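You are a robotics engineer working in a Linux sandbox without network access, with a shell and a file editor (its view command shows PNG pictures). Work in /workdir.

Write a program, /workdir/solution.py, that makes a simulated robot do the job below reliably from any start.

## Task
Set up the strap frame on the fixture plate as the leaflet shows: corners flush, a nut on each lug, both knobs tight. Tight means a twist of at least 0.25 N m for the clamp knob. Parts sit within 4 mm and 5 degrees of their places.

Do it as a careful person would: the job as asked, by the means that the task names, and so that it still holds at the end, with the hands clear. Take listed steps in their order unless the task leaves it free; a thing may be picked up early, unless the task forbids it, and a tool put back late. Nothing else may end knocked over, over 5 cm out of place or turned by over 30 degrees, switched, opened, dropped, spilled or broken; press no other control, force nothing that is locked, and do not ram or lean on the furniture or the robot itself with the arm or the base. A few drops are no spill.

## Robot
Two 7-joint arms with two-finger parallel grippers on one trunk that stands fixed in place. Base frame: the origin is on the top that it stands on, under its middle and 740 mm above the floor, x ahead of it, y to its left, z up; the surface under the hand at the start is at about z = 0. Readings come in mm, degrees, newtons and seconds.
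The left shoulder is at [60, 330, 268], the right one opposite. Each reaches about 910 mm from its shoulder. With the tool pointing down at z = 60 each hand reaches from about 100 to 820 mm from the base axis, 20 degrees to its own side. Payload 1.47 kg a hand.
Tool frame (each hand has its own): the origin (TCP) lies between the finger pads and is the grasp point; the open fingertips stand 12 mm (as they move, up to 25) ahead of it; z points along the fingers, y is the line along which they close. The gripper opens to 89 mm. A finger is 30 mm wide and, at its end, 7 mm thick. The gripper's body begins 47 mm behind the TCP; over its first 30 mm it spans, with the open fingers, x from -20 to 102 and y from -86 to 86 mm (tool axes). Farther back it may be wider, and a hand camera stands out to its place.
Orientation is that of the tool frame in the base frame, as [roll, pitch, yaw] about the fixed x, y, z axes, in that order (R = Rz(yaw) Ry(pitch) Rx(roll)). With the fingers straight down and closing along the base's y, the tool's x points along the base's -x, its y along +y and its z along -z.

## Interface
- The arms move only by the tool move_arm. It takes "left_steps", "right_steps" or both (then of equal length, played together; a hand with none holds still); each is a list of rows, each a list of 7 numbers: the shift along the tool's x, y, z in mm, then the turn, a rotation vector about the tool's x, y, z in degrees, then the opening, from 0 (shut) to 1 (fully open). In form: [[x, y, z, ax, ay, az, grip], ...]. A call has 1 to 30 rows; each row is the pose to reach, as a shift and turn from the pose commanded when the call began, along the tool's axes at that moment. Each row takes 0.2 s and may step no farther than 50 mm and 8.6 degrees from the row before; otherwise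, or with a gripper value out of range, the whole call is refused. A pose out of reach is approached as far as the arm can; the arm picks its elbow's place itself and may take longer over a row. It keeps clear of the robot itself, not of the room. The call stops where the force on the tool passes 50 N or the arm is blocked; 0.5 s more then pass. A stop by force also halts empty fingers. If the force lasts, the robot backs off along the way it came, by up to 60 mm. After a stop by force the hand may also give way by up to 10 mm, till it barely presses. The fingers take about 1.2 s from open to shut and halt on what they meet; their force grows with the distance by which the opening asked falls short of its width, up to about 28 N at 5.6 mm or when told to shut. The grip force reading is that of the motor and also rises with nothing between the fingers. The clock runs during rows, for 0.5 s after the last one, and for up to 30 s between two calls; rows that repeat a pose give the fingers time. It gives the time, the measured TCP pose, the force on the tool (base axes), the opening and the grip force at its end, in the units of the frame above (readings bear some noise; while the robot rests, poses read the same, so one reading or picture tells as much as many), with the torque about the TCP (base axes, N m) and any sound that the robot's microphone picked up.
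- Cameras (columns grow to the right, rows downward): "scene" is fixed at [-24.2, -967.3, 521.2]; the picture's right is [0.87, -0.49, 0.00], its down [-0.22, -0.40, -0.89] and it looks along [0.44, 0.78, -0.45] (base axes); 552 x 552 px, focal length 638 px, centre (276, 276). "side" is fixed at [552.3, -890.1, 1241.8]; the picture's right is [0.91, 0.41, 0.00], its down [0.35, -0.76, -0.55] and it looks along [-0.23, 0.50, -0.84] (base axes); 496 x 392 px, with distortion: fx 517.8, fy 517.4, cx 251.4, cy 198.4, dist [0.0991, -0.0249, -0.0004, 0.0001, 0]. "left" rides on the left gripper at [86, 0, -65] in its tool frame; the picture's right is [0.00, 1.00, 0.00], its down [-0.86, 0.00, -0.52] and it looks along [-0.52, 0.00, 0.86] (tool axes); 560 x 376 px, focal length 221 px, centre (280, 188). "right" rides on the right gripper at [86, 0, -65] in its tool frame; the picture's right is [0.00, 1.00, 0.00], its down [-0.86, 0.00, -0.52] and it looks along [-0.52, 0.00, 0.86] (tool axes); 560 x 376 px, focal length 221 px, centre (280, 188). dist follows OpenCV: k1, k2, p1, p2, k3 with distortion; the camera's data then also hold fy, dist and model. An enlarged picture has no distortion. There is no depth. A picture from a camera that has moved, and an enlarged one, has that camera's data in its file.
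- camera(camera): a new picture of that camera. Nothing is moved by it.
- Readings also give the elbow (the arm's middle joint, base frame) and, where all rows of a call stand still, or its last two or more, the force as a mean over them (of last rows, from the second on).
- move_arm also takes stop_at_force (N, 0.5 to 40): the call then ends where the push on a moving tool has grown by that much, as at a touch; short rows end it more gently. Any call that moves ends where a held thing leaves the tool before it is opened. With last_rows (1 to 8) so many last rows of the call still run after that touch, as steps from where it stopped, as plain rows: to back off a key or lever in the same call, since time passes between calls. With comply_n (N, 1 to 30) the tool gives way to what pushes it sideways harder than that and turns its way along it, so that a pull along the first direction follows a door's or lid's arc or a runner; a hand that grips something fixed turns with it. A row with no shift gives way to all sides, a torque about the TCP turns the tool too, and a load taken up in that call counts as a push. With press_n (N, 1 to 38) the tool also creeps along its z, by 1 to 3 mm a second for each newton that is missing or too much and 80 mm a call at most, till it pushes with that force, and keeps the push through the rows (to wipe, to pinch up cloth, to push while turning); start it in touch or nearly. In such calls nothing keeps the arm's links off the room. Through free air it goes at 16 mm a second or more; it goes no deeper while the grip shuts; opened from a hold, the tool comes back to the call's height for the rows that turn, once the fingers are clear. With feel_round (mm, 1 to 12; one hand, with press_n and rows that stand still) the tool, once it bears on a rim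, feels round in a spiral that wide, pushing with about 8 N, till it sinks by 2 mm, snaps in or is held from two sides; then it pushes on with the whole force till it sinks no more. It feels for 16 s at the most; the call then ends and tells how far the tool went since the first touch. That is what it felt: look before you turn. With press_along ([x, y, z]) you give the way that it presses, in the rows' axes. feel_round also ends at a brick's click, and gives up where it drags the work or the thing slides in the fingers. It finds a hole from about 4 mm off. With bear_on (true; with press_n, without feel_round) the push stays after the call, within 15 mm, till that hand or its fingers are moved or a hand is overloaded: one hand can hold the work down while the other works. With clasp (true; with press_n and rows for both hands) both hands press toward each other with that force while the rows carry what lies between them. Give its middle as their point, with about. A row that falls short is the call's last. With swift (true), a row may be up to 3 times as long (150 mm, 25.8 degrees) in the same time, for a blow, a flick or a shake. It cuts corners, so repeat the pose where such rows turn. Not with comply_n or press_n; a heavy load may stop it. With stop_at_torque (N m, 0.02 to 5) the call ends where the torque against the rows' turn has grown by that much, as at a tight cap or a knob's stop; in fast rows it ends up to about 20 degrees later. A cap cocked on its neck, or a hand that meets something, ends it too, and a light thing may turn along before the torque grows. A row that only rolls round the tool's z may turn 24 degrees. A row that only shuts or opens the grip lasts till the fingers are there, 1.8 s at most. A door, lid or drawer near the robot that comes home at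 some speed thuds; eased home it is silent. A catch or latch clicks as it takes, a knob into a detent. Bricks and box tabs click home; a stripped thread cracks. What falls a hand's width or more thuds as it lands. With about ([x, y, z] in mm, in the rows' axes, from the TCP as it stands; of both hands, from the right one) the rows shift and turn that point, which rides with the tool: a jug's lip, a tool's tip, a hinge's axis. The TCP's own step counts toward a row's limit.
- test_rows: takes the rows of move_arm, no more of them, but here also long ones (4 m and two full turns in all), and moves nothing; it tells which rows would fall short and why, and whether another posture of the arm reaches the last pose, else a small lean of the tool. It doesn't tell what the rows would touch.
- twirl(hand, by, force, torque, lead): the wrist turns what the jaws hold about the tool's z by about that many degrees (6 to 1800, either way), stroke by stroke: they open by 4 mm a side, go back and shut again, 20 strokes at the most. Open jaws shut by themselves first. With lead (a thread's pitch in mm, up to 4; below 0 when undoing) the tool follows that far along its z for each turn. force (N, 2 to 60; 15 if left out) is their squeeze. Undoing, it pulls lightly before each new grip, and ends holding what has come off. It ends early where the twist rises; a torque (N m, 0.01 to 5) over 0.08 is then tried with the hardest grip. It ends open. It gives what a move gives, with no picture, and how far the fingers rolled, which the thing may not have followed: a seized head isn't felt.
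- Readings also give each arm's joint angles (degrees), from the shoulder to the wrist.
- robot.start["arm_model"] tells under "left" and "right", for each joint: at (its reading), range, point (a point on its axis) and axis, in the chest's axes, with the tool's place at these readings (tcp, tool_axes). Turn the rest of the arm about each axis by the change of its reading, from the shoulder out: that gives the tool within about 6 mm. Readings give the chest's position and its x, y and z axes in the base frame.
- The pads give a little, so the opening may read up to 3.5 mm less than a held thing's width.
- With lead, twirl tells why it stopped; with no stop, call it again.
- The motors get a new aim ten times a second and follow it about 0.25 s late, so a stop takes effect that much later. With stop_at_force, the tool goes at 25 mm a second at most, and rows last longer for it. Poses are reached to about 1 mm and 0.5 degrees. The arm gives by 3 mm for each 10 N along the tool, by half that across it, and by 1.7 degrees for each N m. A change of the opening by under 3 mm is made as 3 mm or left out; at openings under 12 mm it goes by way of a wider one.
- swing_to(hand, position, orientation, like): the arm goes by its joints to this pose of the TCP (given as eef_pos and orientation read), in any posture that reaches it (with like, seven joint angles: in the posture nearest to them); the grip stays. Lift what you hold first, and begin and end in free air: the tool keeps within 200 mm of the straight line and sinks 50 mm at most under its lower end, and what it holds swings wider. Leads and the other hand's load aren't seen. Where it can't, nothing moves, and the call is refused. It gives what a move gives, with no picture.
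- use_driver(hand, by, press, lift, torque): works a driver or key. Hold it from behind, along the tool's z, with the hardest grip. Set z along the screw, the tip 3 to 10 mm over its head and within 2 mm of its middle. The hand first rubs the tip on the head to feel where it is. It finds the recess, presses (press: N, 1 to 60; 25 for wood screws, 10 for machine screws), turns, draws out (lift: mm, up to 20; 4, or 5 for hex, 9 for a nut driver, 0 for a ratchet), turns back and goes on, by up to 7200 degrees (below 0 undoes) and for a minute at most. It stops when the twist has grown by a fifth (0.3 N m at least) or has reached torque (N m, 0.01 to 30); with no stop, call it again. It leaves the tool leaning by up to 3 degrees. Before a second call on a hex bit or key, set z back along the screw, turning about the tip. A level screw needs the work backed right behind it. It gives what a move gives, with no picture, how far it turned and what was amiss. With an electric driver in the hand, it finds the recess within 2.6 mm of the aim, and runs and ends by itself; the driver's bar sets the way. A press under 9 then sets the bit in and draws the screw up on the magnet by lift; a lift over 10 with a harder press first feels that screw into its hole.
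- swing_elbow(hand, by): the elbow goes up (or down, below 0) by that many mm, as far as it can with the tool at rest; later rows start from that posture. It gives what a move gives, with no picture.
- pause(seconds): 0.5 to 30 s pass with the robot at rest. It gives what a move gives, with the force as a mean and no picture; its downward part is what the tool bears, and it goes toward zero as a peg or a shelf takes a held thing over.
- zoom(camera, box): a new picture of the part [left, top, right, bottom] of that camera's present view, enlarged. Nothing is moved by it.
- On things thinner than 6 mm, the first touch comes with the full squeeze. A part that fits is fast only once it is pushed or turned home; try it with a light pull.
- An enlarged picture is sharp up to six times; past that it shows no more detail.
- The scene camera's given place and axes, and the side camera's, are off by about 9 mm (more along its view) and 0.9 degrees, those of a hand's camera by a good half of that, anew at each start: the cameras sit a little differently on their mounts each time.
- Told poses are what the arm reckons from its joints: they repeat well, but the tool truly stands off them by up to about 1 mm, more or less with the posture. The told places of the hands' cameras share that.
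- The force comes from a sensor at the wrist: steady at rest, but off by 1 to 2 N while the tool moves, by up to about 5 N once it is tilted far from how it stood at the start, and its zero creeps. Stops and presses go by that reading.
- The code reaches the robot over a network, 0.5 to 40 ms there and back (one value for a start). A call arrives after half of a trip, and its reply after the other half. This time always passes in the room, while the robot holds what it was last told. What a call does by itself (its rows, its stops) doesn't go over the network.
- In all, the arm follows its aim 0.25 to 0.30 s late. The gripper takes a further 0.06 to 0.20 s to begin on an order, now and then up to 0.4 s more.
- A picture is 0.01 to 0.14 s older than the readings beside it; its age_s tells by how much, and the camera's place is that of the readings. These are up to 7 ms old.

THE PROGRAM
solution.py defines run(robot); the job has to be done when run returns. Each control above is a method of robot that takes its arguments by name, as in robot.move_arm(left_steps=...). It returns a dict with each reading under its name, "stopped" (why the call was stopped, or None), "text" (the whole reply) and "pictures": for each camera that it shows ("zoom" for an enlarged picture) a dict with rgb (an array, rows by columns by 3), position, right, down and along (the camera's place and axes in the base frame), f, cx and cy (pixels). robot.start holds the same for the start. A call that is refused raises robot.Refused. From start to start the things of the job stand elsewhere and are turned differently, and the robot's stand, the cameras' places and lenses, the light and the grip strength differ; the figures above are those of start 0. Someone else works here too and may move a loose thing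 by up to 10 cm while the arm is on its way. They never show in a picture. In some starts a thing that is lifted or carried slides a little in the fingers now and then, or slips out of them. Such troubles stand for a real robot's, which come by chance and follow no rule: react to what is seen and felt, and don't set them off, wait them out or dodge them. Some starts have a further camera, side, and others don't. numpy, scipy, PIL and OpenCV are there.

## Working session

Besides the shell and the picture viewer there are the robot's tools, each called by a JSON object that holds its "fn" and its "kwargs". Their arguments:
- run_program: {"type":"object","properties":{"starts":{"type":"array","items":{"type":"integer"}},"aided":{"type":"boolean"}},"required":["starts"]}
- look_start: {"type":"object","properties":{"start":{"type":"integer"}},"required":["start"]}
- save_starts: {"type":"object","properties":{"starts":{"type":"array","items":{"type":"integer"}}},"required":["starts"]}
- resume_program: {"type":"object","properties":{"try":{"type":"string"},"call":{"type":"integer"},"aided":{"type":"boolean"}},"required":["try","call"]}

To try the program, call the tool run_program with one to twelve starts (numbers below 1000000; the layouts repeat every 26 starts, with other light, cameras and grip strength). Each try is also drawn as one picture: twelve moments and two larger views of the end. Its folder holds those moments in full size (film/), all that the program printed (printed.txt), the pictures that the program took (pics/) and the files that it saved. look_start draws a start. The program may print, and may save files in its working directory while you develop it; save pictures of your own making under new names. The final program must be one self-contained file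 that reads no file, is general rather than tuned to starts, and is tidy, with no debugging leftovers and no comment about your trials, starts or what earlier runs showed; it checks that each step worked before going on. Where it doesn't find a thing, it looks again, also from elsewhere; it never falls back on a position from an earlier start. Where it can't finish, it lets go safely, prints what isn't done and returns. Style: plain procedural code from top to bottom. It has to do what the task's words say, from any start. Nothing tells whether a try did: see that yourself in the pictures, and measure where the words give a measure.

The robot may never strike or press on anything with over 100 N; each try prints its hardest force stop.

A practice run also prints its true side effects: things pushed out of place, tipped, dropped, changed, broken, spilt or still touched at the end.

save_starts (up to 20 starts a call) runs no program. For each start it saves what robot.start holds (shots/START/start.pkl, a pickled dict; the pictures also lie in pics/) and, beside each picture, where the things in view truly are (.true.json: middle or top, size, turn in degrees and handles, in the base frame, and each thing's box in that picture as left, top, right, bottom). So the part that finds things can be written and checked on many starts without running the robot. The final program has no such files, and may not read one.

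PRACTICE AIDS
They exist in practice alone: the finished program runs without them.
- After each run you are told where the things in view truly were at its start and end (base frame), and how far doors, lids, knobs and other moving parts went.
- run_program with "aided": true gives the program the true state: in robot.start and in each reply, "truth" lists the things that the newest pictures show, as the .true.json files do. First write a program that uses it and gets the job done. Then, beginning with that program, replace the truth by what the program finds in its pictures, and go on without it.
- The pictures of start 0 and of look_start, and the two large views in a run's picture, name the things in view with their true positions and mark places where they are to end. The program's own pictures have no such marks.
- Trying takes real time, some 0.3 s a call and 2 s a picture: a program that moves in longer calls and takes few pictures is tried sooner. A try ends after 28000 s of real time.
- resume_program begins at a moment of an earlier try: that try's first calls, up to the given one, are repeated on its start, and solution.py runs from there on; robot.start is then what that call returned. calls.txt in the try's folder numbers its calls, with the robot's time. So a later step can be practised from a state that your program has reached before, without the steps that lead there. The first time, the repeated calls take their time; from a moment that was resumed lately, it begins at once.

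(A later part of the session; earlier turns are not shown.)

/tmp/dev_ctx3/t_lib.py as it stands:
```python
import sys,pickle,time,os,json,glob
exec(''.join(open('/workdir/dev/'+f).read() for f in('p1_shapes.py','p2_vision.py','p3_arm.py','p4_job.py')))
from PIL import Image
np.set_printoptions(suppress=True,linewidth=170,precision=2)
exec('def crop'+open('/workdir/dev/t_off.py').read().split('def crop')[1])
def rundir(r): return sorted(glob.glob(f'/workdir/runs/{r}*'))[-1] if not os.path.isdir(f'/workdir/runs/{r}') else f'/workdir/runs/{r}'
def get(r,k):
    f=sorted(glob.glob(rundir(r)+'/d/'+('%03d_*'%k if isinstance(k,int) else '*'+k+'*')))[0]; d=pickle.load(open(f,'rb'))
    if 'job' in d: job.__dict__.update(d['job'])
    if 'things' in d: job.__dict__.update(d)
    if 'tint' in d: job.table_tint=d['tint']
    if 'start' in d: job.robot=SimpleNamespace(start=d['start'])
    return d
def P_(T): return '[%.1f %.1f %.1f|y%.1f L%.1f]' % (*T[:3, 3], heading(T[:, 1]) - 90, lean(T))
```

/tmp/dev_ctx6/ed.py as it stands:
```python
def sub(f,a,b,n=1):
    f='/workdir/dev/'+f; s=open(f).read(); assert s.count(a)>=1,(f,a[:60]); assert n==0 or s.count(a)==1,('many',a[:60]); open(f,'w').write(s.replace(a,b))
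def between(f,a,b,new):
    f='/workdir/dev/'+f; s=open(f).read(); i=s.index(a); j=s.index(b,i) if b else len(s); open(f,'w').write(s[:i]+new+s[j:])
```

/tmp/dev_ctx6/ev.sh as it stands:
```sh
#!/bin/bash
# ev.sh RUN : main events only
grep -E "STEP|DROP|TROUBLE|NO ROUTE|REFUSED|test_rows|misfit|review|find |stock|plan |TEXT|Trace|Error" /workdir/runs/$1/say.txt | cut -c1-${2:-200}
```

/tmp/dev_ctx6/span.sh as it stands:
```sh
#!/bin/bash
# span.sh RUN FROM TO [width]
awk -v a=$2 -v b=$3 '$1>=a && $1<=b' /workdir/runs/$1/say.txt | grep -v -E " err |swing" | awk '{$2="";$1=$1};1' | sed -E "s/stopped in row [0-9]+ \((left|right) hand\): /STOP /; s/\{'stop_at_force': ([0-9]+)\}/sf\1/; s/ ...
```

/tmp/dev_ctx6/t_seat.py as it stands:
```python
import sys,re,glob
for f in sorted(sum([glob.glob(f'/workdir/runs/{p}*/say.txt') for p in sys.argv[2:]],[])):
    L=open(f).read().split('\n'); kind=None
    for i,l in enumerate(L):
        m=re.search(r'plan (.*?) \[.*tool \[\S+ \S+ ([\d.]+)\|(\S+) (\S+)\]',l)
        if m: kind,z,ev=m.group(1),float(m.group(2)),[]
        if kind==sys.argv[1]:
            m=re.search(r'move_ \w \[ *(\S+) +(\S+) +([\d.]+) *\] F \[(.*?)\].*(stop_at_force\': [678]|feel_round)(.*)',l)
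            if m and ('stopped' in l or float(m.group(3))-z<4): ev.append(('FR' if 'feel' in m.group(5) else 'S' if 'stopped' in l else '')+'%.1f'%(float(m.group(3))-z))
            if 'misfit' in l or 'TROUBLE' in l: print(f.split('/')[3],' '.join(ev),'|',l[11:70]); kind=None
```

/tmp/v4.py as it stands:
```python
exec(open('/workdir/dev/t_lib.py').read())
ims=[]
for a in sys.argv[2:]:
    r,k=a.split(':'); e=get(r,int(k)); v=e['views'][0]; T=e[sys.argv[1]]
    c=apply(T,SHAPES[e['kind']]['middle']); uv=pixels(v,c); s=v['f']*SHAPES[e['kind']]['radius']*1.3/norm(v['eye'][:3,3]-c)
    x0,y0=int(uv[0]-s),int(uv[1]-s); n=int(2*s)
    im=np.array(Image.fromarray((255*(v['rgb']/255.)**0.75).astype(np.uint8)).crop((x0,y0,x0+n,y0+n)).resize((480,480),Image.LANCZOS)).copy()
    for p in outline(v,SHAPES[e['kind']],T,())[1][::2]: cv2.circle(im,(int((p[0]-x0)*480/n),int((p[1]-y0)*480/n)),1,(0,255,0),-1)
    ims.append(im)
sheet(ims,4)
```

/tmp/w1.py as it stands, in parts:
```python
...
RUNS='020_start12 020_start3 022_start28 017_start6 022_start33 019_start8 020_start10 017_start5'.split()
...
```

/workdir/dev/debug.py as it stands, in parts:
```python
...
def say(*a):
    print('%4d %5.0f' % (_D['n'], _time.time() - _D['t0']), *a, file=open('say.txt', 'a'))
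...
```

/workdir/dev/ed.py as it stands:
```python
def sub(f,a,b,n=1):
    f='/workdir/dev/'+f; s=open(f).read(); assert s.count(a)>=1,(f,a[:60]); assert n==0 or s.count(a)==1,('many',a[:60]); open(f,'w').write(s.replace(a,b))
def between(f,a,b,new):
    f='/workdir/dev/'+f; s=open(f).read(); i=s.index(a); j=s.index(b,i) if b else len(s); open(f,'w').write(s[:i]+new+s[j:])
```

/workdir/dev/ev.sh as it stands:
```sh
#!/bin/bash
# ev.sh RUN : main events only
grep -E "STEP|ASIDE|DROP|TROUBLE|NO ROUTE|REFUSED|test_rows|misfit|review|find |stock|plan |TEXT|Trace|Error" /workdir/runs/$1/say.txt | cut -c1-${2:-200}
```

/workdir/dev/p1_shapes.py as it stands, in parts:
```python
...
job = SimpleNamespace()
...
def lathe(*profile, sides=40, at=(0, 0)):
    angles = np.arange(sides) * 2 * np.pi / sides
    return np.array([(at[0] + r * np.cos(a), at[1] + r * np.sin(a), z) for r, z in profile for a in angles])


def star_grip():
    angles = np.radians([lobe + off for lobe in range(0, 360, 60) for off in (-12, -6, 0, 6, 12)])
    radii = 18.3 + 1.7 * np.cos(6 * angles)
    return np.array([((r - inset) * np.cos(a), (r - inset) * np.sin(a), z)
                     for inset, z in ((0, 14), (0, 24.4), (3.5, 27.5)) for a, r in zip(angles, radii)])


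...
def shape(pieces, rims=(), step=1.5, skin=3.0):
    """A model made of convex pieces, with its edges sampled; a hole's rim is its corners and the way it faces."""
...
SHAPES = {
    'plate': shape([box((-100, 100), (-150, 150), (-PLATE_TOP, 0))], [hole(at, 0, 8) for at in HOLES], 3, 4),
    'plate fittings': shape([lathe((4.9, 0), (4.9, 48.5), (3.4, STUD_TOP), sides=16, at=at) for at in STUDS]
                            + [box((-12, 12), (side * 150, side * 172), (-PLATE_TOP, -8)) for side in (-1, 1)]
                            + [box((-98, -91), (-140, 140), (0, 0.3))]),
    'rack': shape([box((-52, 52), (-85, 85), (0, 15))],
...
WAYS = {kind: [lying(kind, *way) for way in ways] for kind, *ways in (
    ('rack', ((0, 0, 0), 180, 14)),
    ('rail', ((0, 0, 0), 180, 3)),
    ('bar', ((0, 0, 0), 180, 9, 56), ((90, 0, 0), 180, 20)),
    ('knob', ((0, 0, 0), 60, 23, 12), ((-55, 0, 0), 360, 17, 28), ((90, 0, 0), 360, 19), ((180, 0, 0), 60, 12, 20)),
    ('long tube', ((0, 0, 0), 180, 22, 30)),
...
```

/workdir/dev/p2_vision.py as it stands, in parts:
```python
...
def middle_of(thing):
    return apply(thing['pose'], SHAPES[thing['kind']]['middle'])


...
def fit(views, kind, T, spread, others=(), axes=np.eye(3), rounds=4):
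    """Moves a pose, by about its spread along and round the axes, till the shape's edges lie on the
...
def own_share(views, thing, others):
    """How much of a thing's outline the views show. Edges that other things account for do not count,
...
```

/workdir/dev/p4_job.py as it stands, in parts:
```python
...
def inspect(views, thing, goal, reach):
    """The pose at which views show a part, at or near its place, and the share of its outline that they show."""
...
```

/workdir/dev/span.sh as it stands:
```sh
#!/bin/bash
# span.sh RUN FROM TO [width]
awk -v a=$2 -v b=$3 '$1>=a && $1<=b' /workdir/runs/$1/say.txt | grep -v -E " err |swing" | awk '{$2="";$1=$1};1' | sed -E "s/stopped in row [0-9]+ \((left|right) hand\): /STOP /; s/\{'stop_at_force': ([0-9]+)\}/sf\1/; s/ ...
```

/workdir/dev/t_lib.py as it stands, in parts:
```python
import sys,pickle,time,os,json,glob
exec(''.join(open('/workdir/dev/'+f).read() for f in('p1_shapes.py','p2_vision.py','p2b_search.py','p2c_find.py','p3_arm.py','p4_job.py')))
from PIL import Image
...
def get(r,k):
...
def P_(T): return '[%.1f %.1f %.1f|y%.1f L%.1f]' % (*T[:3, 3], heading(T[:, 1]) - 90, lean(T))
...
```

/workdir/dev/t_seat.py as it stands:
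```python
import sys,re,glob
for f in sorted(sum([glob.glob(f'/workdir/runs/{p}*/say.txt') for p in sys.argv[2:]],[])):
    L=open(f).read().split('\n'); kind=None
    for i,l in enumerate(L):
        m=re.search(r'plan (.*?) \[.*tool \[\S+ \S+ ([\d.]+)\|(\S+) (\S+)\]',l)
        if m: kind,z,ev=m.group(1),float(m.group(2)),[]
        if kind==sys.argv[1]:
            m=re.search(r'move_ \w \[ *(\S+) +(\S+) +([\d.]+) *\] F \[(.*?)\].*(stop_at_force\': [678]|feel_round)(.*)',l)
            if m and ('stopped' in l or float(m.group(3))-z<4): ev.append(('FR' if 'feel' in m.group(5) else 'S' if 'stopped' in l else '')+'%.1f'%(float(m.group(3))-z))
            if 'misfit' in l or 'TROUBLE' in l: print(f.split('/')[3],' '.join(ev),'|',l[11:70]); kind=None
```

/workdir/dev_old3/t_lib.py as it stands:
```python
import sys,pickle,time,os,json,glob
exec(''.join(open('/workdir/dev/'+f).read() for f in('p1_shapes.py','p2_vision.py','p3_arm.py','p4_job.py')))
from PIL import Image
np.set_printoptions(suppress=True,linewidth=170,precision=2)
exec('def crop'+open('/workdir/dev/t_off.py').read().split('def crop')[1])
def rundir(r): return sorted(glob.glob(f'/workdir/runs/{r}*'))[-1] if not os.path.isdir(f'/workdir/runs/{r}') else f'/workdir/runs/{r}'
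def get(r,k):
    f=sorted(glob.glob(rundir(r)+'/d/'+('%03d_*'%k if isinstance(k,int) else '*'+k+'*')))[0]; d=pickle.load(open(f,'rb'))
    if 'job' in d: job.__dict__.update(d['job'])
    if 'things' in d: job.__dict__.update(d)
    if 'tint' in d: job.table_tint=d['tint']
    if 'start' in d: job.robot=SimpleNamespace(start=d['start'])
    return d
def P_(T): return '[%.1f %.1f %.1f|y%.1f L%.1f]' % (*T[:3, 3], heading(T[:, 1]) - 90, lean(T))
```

View /workdir/m1.png

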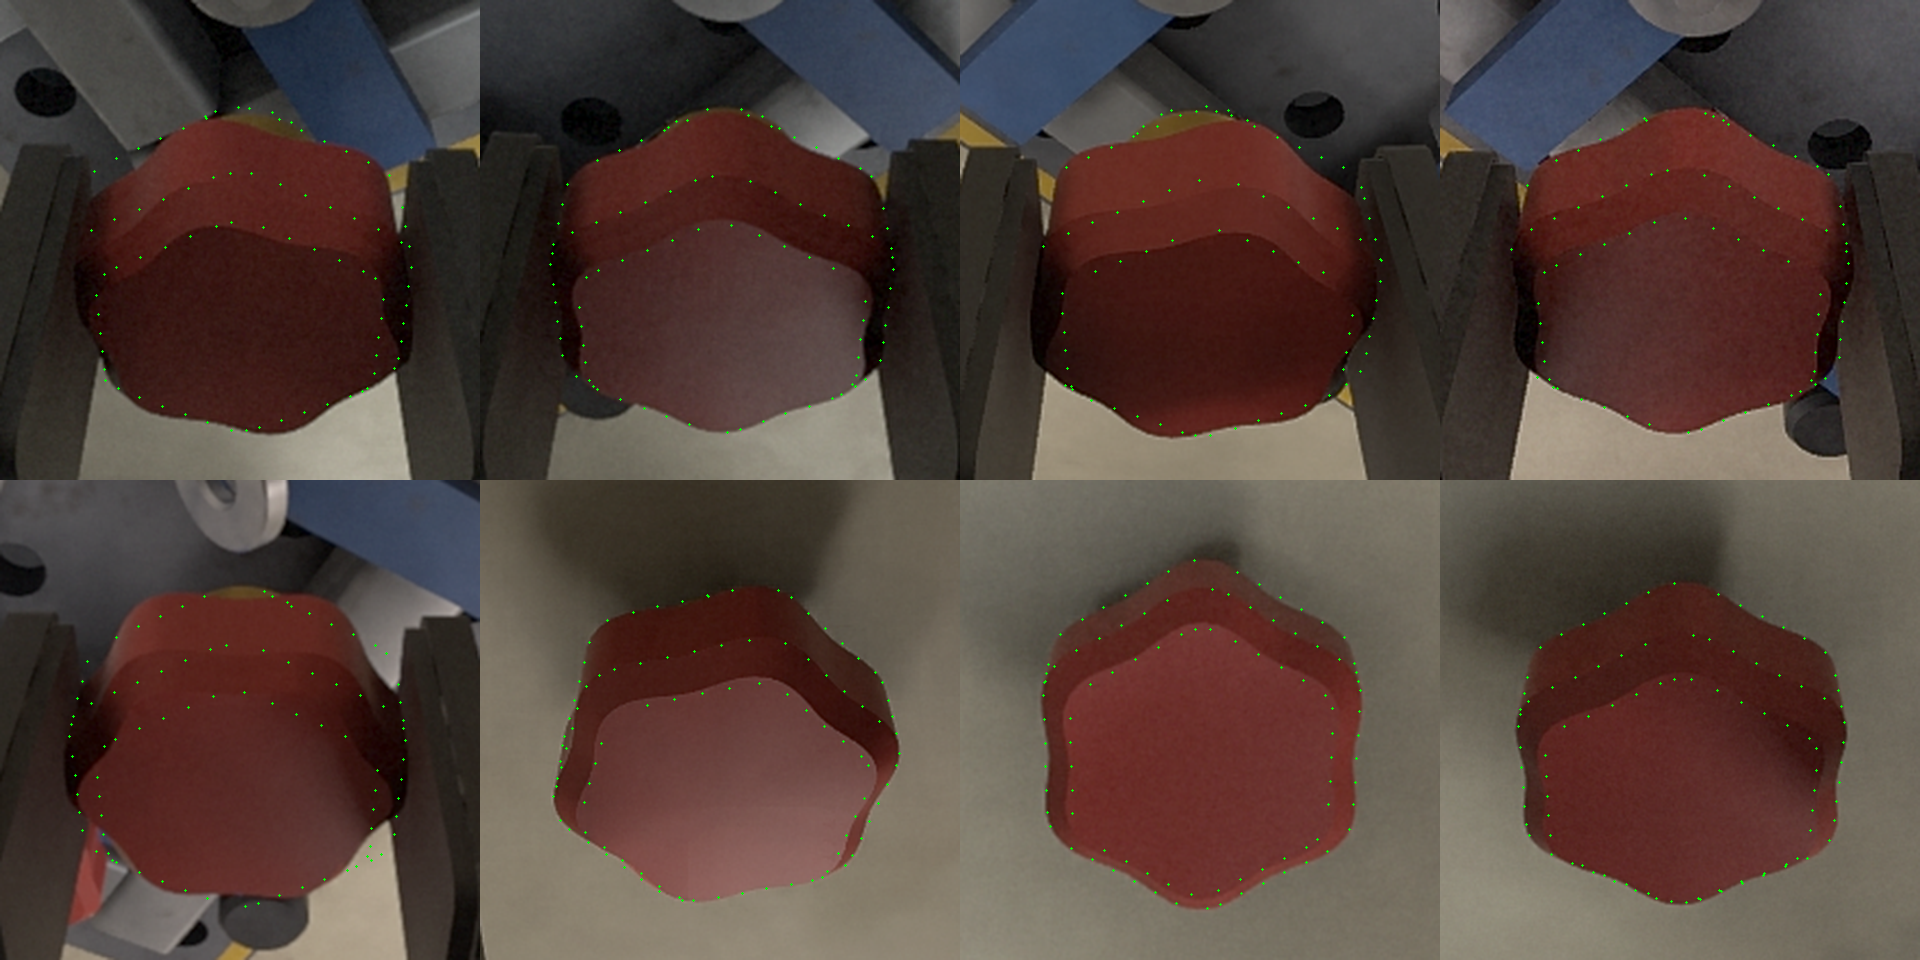

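```bash
cd /workdir; cat > /tmp/w3.py <<'E'
__name__='x'; exec(open('/tmp/w1.py').read())
for r in RUNS+['020_start1']:
    L=open(f'/workdir/runs/{r}/say.txt').read().split('\n')
    for i,l in enumerate(L):
        if 'misfit washer' in l:
            k=int(re.search(r'fit (\d+)',L[i-1]).group(1)); e=get(r,k)
            job.things=e['others']; th=dict(kind='washer',pose=e['T0'])
            T,s=inspect(e['views'],th,e['T0'],3)
            k2=[int(re.search(r'fit (\d+)',x).group(1)) for x in L[:i] if 'check_hold washer' in x][-1]
            print(r,k,l[11:50],'-> %.2f'%s,(T-e['T0'])[:3,3].round(1),'own %.2f'%own_share(e['views'],dict(th,pose=T),e['others']))
H=[get(r,k) for r,k in (('020_start12',351),('022_start28',271),('020_start12',347),('020_start12',349),('020_start3',367),('020_start3',365))]
def kn(i,z1,z2,z0=14,a=1.7,R=18.3):
    angles = np.radians([lobe + off for lobe in range(0, 360, 60) for off in (-12, -6, 0, 6, 12)])
    radii = R + a * np.cos(6 * angles)
    g=np.array([((r - inset) * np.cos(t), (r - inset) * np.sin(t), z) for inset, z in ((0, z0), (0, z1), (i, z2)) for t, r in zip(angles, radii)])
    SHAPES['knob']=shape([g, lathe((9.4, 0), (9.4, 14))])
    R_=[fit(e['views'],'knob',e['T'],(1,1,.3,0,0,3),(),rounds=3) for e in H]
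    print(i,z1,z2,z0,a,R,np.round([s for _,s in R_],2),'%.3f'%np.mean([s for _,s in R_]))
for p in ((3.5,24.4,27.5),(3,24.4,27.5),(2.7,24.4,27.5),(3,25,28),(3,24,27),(3,25,28,14,1.7,18),(3,24.4,27.5,14,1.4,18.6),(3,24.4,27.5,14,2,18),(3,24.4,27.5,13.5),(3,24.4,27.5,14.5)): kn(*p)
E
OMP_NUM_THREADS=1 python /tmp/w3.py;  for k in "long tube" "short tube" "stop pin"; do echo "== $k"; python dev/t_seat.py "$k" 020 022 019_start8 | grep -v TROUBLE | sed -E 's/^0//; s/_start/_/; s/ +/ /g; s/\|.*//' | tr '\n' ';' ; done
```

```text
020_start12 247 misfit washer 0.57 [0.2 0.1 7.9] 0.0 -> 0.51 [0.2 0.6 8.4] own 0.41
020_start12 266 misfit washer 0.50 [ 0.3 -0.  -0.4] 0.0 -> 0.45 [0.3 0.8 0.6] own 0.38
020_start12 307 misfit washer 0.69 [ 0.5 -0.3  0.3] 0.0 -> 0.77 [ 0.7 -0.6  1.1] own 0.65
020_start12 324 misfit washer 0.82 [0.5 0.1 0. ] 0.0 -> 0.79 [0.5 0.3 0.7] own 0.71
020_start3 351 misfit washer 0.85 [0.3 0.  0.1] 0.0 -> 0.82 [0.3 0.1 0.4] own 0.75
020_start3 362 misfit washer 0.74 [ 0.3  0.2 -0. ] 0.0 -> 0.79 [0.5 0.4 0.7] own 0.73
022_start28 235 misfit washer 0.59 [0.1 0.2 8.2] 0.0 -> 0.44 [-0.3  0.2  7.7] own 0.42
022_start28 247 misfit washer 0.77 [-0.1 -0.2  0.4] 0.0 -> 0.85 [-0.  -0.2  0.7] own 0.83
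022_start28 258 misfit washer 0.57 [-0.   0.2 -0.4] 0.0 -> 0.51 [-0.1  0.1 -0.3] own 0.52
017_start6 290 misfit washer 0.82 [-0.   0.3 -0.3] 0.0 -> 0.81 [0.  0.4 0.2] own 0.76
017_start6 301 misfit washer 0.87 [-0.1  0.2 -0.2] 0.0 -> 0.81 [0.1 0.4 0.5] own 0.70
022_start33 249 misfit washer 0.70 [ 0.  -0.2  0.3] 0.0 -> 0.78 [ 0.  -0.3  0.5] own 0.72
022_start33 266 misfit washer 0.72 [ 0.3  0.4 -0. ] 0.0 -> 0.80 [0.5 0.6 0.6] own 0.69
019_start8 313 misfit washer 0.71 [ 0.4 -0.   0.5] 0.0 -> 0.77 [ 0.4 -0.1  0.7] own 0.74
019_start8 324 misfit washer 0.75 [0.6 0.2 0.3] 0.0 -> 0.76 [0.6 0.4 0.7] own 0.74
020_start10 322 misfit washer 0.59 [0.  0.  7.7] 0.0 -> 0.44 [-0.1  0.3  8.3] own 0.40
020_start10 334 misfit washer 0.77 [ 0.1 -0.1  0.3] 0.0 -> 0.78 [-0.1 -0.1  0.4] own 0.76
020_start10 345 misfit washer 0.71 [-0.  -0.6  0.5] 0.0 -> 0.75 [-0.1 -0.6  0.7] own 0.72
017_start5 260 misfit washer 0.72 [-0.3  0.   0.5] 0.0 -> 0.80 [-0.3 -0.   0.7] own 0.74
017_start5 271 misfit washer 0.82 [0.2 0.2 0.1] 0.0 -> 0.78 [0.5 0.8 1.3] own 0.71
020_start1 232 misfit washer 0.74 [-0.1  0.5  0. ] 0.0 -> 0.80 [-0.   0.7  0.5] own 0.73
020_start1 266 misfit washer 0.76 [-0.2  0.4  0.6] 0.0 -> 0.79 [-0.2  0.5  1. ] own 0.72
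3.5 24.4 27.5 14 1.7 18.3 [0.69 0.71 0.7  0.68 0.69 0.75] 0.704
3 24.4 27.5 14 1.7 18.3 [0.76 0.8  0.8  0.76 0.79 0.85] 0.793
2.7 24.4 27.5 14 1.7 18.3 [0.7  0.76 0.78 0.74 0.75 0.83] 0.759
3 25 28 14 1.7 18.3 [0.66 0.71 0.76 0.69 0.64 0.81] 0.715
3 24 27 14 1.7 18.3 [0.76 0.76 0.81 0.74 0.83 0.86] 0.793
3 25 28 14 1.7 18 [0.68 0.72 0.7  0.63 0.7  0.78] 0.702
3 24.4 27.5 14 1.4 18.6 [0.74 0.79 0.76 0.73 0.76 0.81] 0.764
3 24.4 27.5 14 2 18 [0.76 0.8  0.81 0.75 0.79 0.85] 0.794
3 24.4 27.5 13.5 1.7 18.3 [0.73 0.75 0.78 0.71 0.72 0.83] 0.752
3 24.4 27.5 14.5 1.7 18.3 [0.75 0.82 0.81 0.77 0.82 0.86] 0.806
== long tube
19_8 0.9 1.0 S-0.5 ;19_8 2.0 2.0 2.2 1.5 -0.1 ;20_1 2.1 2.1 -0.4 ;20_1 0.6 1.0 1.2 -1.0 ;20_1 1.3 1.3 1.3 1.0 -0.2 ;20_10 1.8 2.3 0.1 ;20_10 1.8 2.0 -0.5 ;20_12 1.6 1.3 -0.7 ;20_12 1.0 1.7 1.9 -0.2 ;20_12 0.3 0.2 ;20_3 1.3 ;20_3 ;20_3 0.9 0.6 0.7 0.6 ;20_3 1.6 2.1 -0.2 ;22_28 0.4 ;22_28 0.1 0.0 ;22_28 3.1 3.2 S3.0 ;22_28 0.4 0.3 0.1 ;22_33 1.1 1.7 1.5 1.7 -0.2 ;22_33 0.2 ;== short tube
19_8 0.7 ;19_8 1.3 0.1 ;19_8 1.3 0.4 ;19_8 0.8 0.9 0.9 0.3 ;20_1 3.2 -0.5 ;20_1 0.4 0.0 ;20_1 0.2 ;20_1 0.8 0.0 ;20_10 3.6 0.0 ;20_10 0.5 -0.1 ;20_10 1.9 ;20_10 1.4 0.2 ;20_12 3.7 ;20_12 3.4 3.4 -0.7 ;20_12 1.0 1.0 0.3 ;20_12 0.2 -0.5 ;20_3 3.5 0.2 ;20_3 0.3 ;20_3 0.1 0.2 ;22_28 0.4 -0.8 ;22_28 1.7 -0.5 ;22_33 1.3 -0.2 ;22_33 1.1 0.0 ;== stop pin
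19_8 0.6 ;19_8 -0.2 ;19_8 0.2 ;19_8 0.4 ;20_1 S0.2 ;20_1 0.1 ;20_1 0.2 ;20_1 S-0.5 ;20_10 S0.9 ;20_10 S0.8 ;20_10 S9.7 FR0.0 ;20_10 S-0.4 ;20_12 0.7 ;20_12 S9.8 FR0.7 ;20_12 S10.4 FR0.2 ;20_12 S9.1 FR0.0 ;20_2 0.5 ;20_2 -0.1 ;20_2 S0.8 ;20_2 S-0.3 ;20_3 0.4 ;20_3 S0.2 ;20_3 0.3 ;20_3 0.3 ;22_27 0.4 ;22_27 S0.3 ;22_27 S0.3 ;22_27 S0.5 ;22_28 -0.3 ;22_28 0.2 ;22_28 0.2 ;22_28 S8.8 FR-0.7 ;22_30 0.4 ;22_30 0.5 ;22_30 0.4 ;22_30 S1.1 ;22_33 0.0 ;22_33 S0.5 ;22_33 0.5 ;22_33 -0.4 ;22_35 0.3 ;22_35 S0.8 ;22_35 0.5 ;22_35 S-0.1 ;
```

```bash
cd /workdir; PYTHONPATH=$PYTHONPATH:/workdir/dev python - <<'E'
from ed import *
sub('p1_shapes.py',"((0, 14), (0, 24.4), (3.5, 27.5))","((0, 14.3), (0, 24.3), (3, 27.3))")
sub('p1_shapes.py',"lathe((9.4, 0), (9.4, 14))","lathe((9.4, 0), (9.4, 14.3))")
E
grep -h -B1 "misfit nut" runs/022_start28/say.txt runs/022_start33/say.txt | cut -c1-60; grep -h "check_hold nut\|sight nut" runs/022_start28/say.txt | cut -c1-80 | head -8; grep -h "misfit knob\|misfit .* tube" runs/02[02]*/say.txt | awk '{print $4, ($4=="knob"?$5:$6)}' | sort | tr '\n' ' '
```

```text
 832  1087    fit 188 <genexpr> nut share 0.25 d [-0.3  0.1 
 832  1087 misfit nut 0.50 [-0.3  0.5 -0.4] 0.3
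--
 860  1122    fit 201 <genexpr> nut share 0.84 d [0.7 0.4 0.
 860  1122 misfit nut 0.84 [0.7 0.4 0.2] 0.0
--
1137  1351    fit 202 <genexpr> nut share 0.57 d [-0.1  0.1 
1137  1351 misfit nut 0.58 [-0.1  0.1  0.7] 0.5
--
1164  1388    fit 215 <genexpr> nut share 0.73 d [-0.4  0.2 
1164  1388 misfit nut 0.75 [-0.4  0.2  1. ] 0.5
--
1519  1717    fit 282 <genexpr> nut share 0.88 d [ 0.7 -0.3 
1519  1717 misfit nut 0.89 [ 0.7 -0.3  0.2] 0.5
 813  1064    fit 177 sight nut share 0.66 d [0.1 0.2 0. ] [0.  0.  0.5]
 813  1064    fit 178 sight nut share 0.16 d [11.5 -7.   0. ] [ 0.   0.  -1.3]
 815  1065    fit 179 sight nut share 0.80 d [-0.2 -1.   0. ] [0. 0. 0.]
 824  1074    fit 181 check_hold nut share 0.92 d [-0.4 -0.7 -0.7] [ 0.   0.1 -0
 824  1074    fit 182 check_hold nut share 0.92 d [ 0.3  0.  -0.3] [ 0.   0.4 -0
 826  1076    fit 183 check_hold nut share 0.87 d [ 0.4 -0.2  0.2] [ 0.1  0.1 -0
 826  1077    fit 184 check_hold nut share 0.87 d [ 0.1  0.  -0.1] [ 0.   0.3 -0
 841  1099    fit 190 sight nut share 0.91 d [-0.6 -0.4  0. ] [ 0.   0.  -1.2]
knob 0.59 knob 0.61 knob 0.62 knob 0.63 knob 0.64 knob 0.64 knob 0.64 knob 0.65 knob 0.65 knob 0.66 knob 0.66 long 0.51 long 0.75 long 0.75 long 0.76 long 0.79 long 0.79 long 0.79 long 0.81 long 0.82 long 0.82 long 0.83 long 0.84 long 0.85 long 0.86 long 0.87 long 0.88 long 0.89 long 0.91 short 0.72 short 0.75 short 0.84 short 0.84 short 0.84 short 0.85 short 0.85 short 0.85 short 0.87 short 0.87 short 0.87 short 0.87 short 0.88 short 0.88 short 0.89 short 0.89 short 0.89 short 0.89 short 0.90 
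```

```bash
cd /workdir; grep -h "<genexpr> nut" runs/022_start28/say.txt runs/022_start33/say.txt | awk '{print $4,$8}' | tr '\n' ';'; python /tmp/v4.py T 022_start28:177 022_start28:179 022_start28:181 022_start28:186 022_start28:199 022_start33:200 022_start33:213 022_start33:280
```

```text
186 0.50;187 0.37;188 0.25;199 0.84;200 0.78;201 0.84;200 0.57;201 0.58;202 0.57;213 0.75;214 0.75;215 0.73;280 0.88;281 0.89;282 0.88;
```

View /workdir/m1.png

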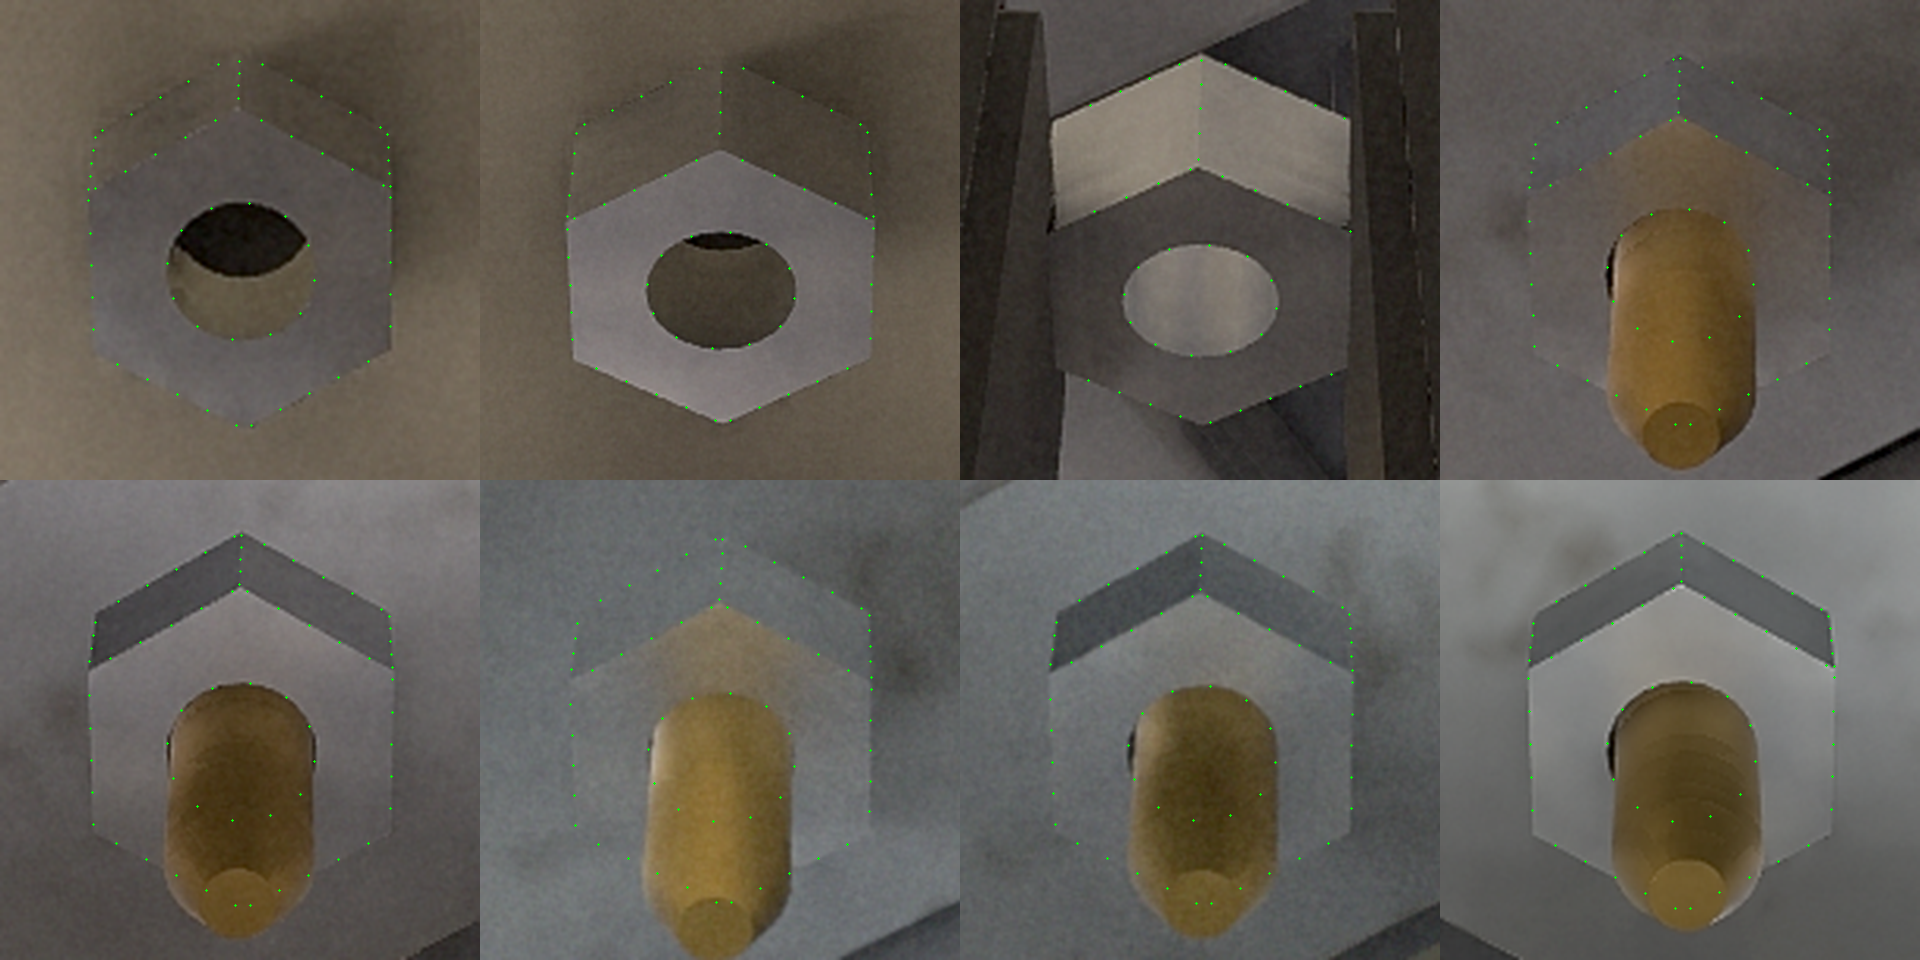

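```bash
cd /workdir; dev/ev.sh 022_start33 210 | grep -n -A22 -m1 "STEP 7" | cut -c1-220; dev/ev.sh 022_start33 120 | grep -E "SHIFTED|review|TROUBLE"
```

```text
58: 773   921 STEP 7 long tube [-50.   0.] 125
59- 773   934 plan long tube [168.0 340.3 0.0|y-264.8 L0.0] 13s left cost 11.8 w25 pick [171.7 300.3 40.2|y-264.8 L42.0] -> [281.0 -19.7 18.0|y-90.0 L0.0] tool [281.0 20.5 58.2|y-90.0 L42.0] open 39/39 hover 0.0 
60- 793   955 TROUBLE the fingers met something on their way down to the long tube
61- 825   985 find 129 4v r275 NEW long tube 0.74 [168.3 340.4 0.0|y-265.0 L0.0];
62- 856  1014 find 130 4v r240 NEW
63- 856  1014 STEP 7 long tube [-50.   0.] 131
64- 954  1129 stock 132 rack 0.92 [291.0 -319.4 0.0|y-0.0 L0.0]; rail 0.47 [410.4 -336.5 0.0|y0.1 L0.0]; bar 0.98 [518.2 10.2 0.0|y69.3 L0.0]; bar 0.97 [488.9 147.3 0.0|y3.9 L0.0]; knob 0.86 [500.3 -437.9 0.0|y22.
65- 954  1147 plan long tube [168.1 340.3 0.0|y-264.8 L0.0] 18s left cost 12.5 w25 pick [163.2 394.7 42.3|y-84.8 L42.0] -> [281.0 -19.7 18.0|y90.0 L0.0] tool [281.0 -74.3 60.3|y90.0 L42.0] open 39/39 hover 2.5 
66- 993  1193 misfit long tube 0.79 [-0.5 -0.7 -0. ] 0.1
67- 993  1193 STEP 8 short tube [ 0.  91.2] 144
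68- 993  1194 plan short tube [389.3 245.8 0.0|y59.3 L0.0] 0s left cost 1.5 w25 pick [389.3 245.8 35.7|y-120.7 L0.0] -> [331.0 71.5 18.0|y-180.0 L0.0] tool [331.0 71.5 53.8|y-180.0 L0.0] open 39/39 hover 0.0 
69-1018  1215 misfit short tube 0.89 [-0.2 -0.5  0. ] 0.1
70-1018  1215 STEP 9 short tube [  0.  -91.2] 156
71-1018  1215 plan short tube [448.2 441.0 0.0|y4.9 L0.0] 0s left cost 1.5 w25 pick [448.2 441.0 35.7|y-175.1 L0.0] -> [331.0 -110.9 18.0|y-180.0 L0.0] tool [331.0 -110.9 53.8|y-180.0 L0.0] open 39/39 hover 0.0 
72-1045  1238 misfit short tube 0.90 [ 0.  -0.6  0. ] 0.2
73-1045  1238 STEP 10 lug [ 25. 125.] 168
74-1045  1238 plan lug [411.4 -251.5 15.0|y0.0 L0.0] 0s right cost 1.4 w58 pick [411.4 -251.5 35.2|y-90.0 L0.0] -> [356.0 105.3 18.0|y-0.0 L0.0] tool [356.0 105.3 38.3|y-90.0 L0.0] open 72/72 hover 2.5 
75-1085  1284 misfit lug 0.93 [ 0.1 -0.1 -0.4] 0.1
76-1085  1284 STEP 11 lug [ -25. -125.] 179
77-1085  1284 plan lug [411.3 -313.2 15.0|y0.1 L0.0] 0s right cost 1.6 w58 pick [411.3 -313.2 35.2|y-89.9 L0.0] -> [306.0 -144.7 18.0|y-0.0 L0.0] tool [306.0 -144.7 38.3|y-90.0 L0.0] open 72/72 hover 2.5 
78-1113  1321 misfit lug 0.94 [-0.1  0.6 -0. ] 0.0
79-1113  1321 STEP 12 nut [ 25. 125.] 190
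80-1113  1322 plan nut [488.4 -247.7 0.0|y12.9 L0.0] 1s right cost 1.9 w17 pick [493.3 -246.6 27.4|y-167.1 L0.0] -> [356.0 105.3 24.0|y-120.0 L0.0] tool [358.5 109.6 51.4|y-120.0 L0.0] open 31/24 hover 0.0 
 141   232 TROUBLE the stop pin is not where it was
 329   400 TROUBLE the locating pin has slipped out of the fingers
 594   717 TROUBLE the fingers met something on their way down to the long tube
 668   819 TROUBLE the fingers met something on their way down to the long tube
 793   955 TROUBLE the fingers met something on their way down to the long tube
1300  1546 TROUBLE the washer has slipped out of the fingers
1432  1644 TROUBLE the knob has slipped out of the fingers
1461  1668    review nut 0.82 [-0.3 -0.3  0.8] 3.6
1461  1669 find 272 4v r193 NEW knob 0.83 [190.2 248.7 27.5|y-164.4 L0.0]; SHIFTED nut 0.71 [356.1 105.1 24.9|y-3.6 L0.0
```

```bash
cd /workdir; dev/span.sh 022_start33 575 594 220; dev/span.sh 022_start33 655 668 220;  dev/span.sh 022_start33 773 793 220; cat > /tmp/g1.py <<'E'
exec(open('/workdir/dev/t_lib.py').read())
get('022_start33','stock'); get('022_start33',125)
for t in job.things:
    if t['kind'] in WAYS and middle_of(t)[1]>100: print(t['kind'],P_(t['pose']))
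E
python /tmp/g1.py; ls runs/022_start33/pics | head -3; ls runs/022_start33/film
```

```text
575  fit 95 check_hold locating pin share 0.94 d [ 0.4 -0. -0.6] [-0.1 0.2 0. ]
575  fit 96 check_hold locating pin share 0.95 d [ 0.2 0. -0.3] [-0. -0.2 0. ]
576  move_ l [ 305.4 -145.7 86. ] F [-0.1 0. -0.3] w 7.9 27.8 t647
577  fit 97 check_hold locating pin share 0.93 d [0.1 0.1 0. ] [ 0. -0. -0.]
577  fit 98 check_hold locating pin share 0.93 d [ 0.3 -0. -0.3] [ 0. -0.3 -0. ]
578  move_ l [ 305.7 -145.2 67.4] F [-0.3 0.4 -0.3] w 7.9 27.6 t650 sf6
579  move_ l [ 305.9 -145.4 50.6] F [-0.3 0.2 0.7] w 7.9 27.8 t652 sf7 STOP touch
580  move_ l [ 305.9 -145.3 50.6] F [-0.2 -0.1 0.2] w 21.6 0.0 t653
581  move_ l [ 305. -145. 149.8] F [-0.2 0.2 0.1] w 21.6 0.1 t655
582  fit 99 plate_seen plate share 0.93 d [ 0.1 0.3 -0.2] [ 0. -0. 0.]
583  fit 100 <genexpr> locating pin share 0.88 d [ 0.3 -0.5 1. ] [-0. -0. -0.2]
583  misfit locating pin 0.88 [ 0.3 -0.5 1. ] 0.0
583  STEP 6 long tube [50. 0.] 101
583  plan long tube [167.8 340.3 0.0|y-264.8 L0.0] 17s left cost 9.9 w25 pick [164.2 380.3 40.2|y-84.8 L42.0] -> [381.0 -19.7 18.0|y90.0 L0.0] tool [381.0 -59.9 58.2|y90.0 L42.0] open 39/39 hover 0.0
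589  move_ l [161.3 413.5 149.7] F [ 0.1 0.4 -0.3] w 44.8 0.1 t675
590  fit 102 sight long tube share 0.62 d [ 0.1 -0.1 0. ] [0. 0. 0.1]
590  fit 103 sight long tube share 0.50 d [-1.3 -0.1 0. ] [0. 0. 0.7]
591  move_ l [163.6 390.9 92.4] F [ 0.3 0.6 -0.4] w 44.8 0.2 t676
592  fit 104 sight long tube share 0.78 d [0.4 0.2 0. ] [ 0. 0. -0.]
593  move_ l [163.5 390.9 92.4] F [ 0.3 0.4 -0.4] w 38.9 0.0 t678
594  move_ l [163.9 386. 68.8] F [ 0.3 0.3 -0.2] w 38.9 0.1 t680 sf4
594  TROUBLE the fingers met something on their way down to the long tube
657  find 106 4v r240 NEW
657  STEP 6 long tube [50. 0.] 107
657  plan long tube [168.1 340.5 0.0|y-265.0 L0.0] 13s left cost 10.8 w25 pick [164.6 380.5 40.2|y-85.0 L42.0] -> [381.0 -19.7 18.0|y90.0 L0.0] tool [381.0 -59.9 58.2|y90.0 L42.0] open 39/39 hover 0.0
663  move_ l [162.4 413.6 149.6] F [ 0.1 0.7 -0.4] w 44.8 0.2 t760
664  fit 108 sight long tube share 0.60 d [-0. -0.1 0. ] [0. 0. 0.2]
664  fit 109 sight long tube share 0.49 d [-1.2 -0.1 0. ] [0. 0. 0.8]
665  move_ l [164.2 389.7 90. ] F [ 0.1 0.6 -0.5] w 44.8 0.0 t761
666  fit 110 sight long tube share 0.80 d [ 0. -0.4 0. ] [ 0. 0. -0.]
667  move_ l [164.1 389.7 90. ] F [ 0.3 0.5 -0.2] w 38.9 0.0 t763
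668  move_ l [164.1 386.2 69.2] F [ 0. 0.5 -0.2] w 38.9 0.1 t765 sf4
668  TROUBLE the fingers met something on their way down to the long tube
773  fit 123 <genexpr> long tube share 0.87 d [ 0.4 0.4 -0. ] [ 0. 0. -0.2]
773  fit 124 <genexpr> long tube share 0.86 d [ 0.4 0.4 -0. ] [ 0. -0. -0.2]
773  misfit long tube 0.87 [ 0.4 0.4 -0. ] 0.2
773  STEP 7 long tube [-50. 0.] 125
773  plan long tube [168.0 340.3 0.0|y-264.8 L0.0] 13s left cost 11.8 w25 pick [171.7 300.3 40.2|y-264.8 L42.0] -> [281.0 -19.7 18.0|y-90.0 L0.0] tool [281.0 20.5 58.2|y-90.0 L42.0] open 39/39 hover 0.0
774  move_ r [380.5 -19.3 149.8] F [0. 0.1 0. ] w 0.0 22.3 t892
788  move_ l [175.1 267.6 150. ] F [0.1 0. 0.8] w 45.5 0.0 t912
789  fit 126 sight long tube share 0.79 d [0.3 1. 0. ] [0. 0. 0.1]
789  fit 127 sight long tube share 0.79 d [-0. 0. 0.] [ 0. 0. -0.]
790  move_ l [173.2 288. 100. ] F [-0.1 0. 1. ] w 45.5 0.0 t914
791  fit 128 sight long tube share 0.83 d [ 0.1 -0.4 0. ] [ 0. 0. -0.]
792  move_ l [173.2 288.2 99.7] F [0. 0. 0.9] w 38.3 0.0 t915
793  move_ l [173.3 291.5 85.2] F [0.1 0.1 1. ] w 38.3 0.0 t917 sf4
793  TROUBLE the fingers met something on their way down to the long tube
bar [488.6 147.2 0.0|y3.9 L0.0]
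locating pin [356.0 105.3 4.0|y-0.0 L0.0]
short tube [387.4 247.0 0.0|y59.2 L0.0]
short tube [448.1 441.4 0.0|y4.8 L0.0]
long tube [168.0 340.3 0.0|y-264.8 L0.0]
000_left.json
000_left.png
000_right.json
00_0s.png
01_50s.png
02_103s.png
03_183s.png
04_295s.png
05_454s.png
06_723s.png
07_950s.png
08_1195s.png
09_1397s.png
10_1775s.png
11_2188s.png
```

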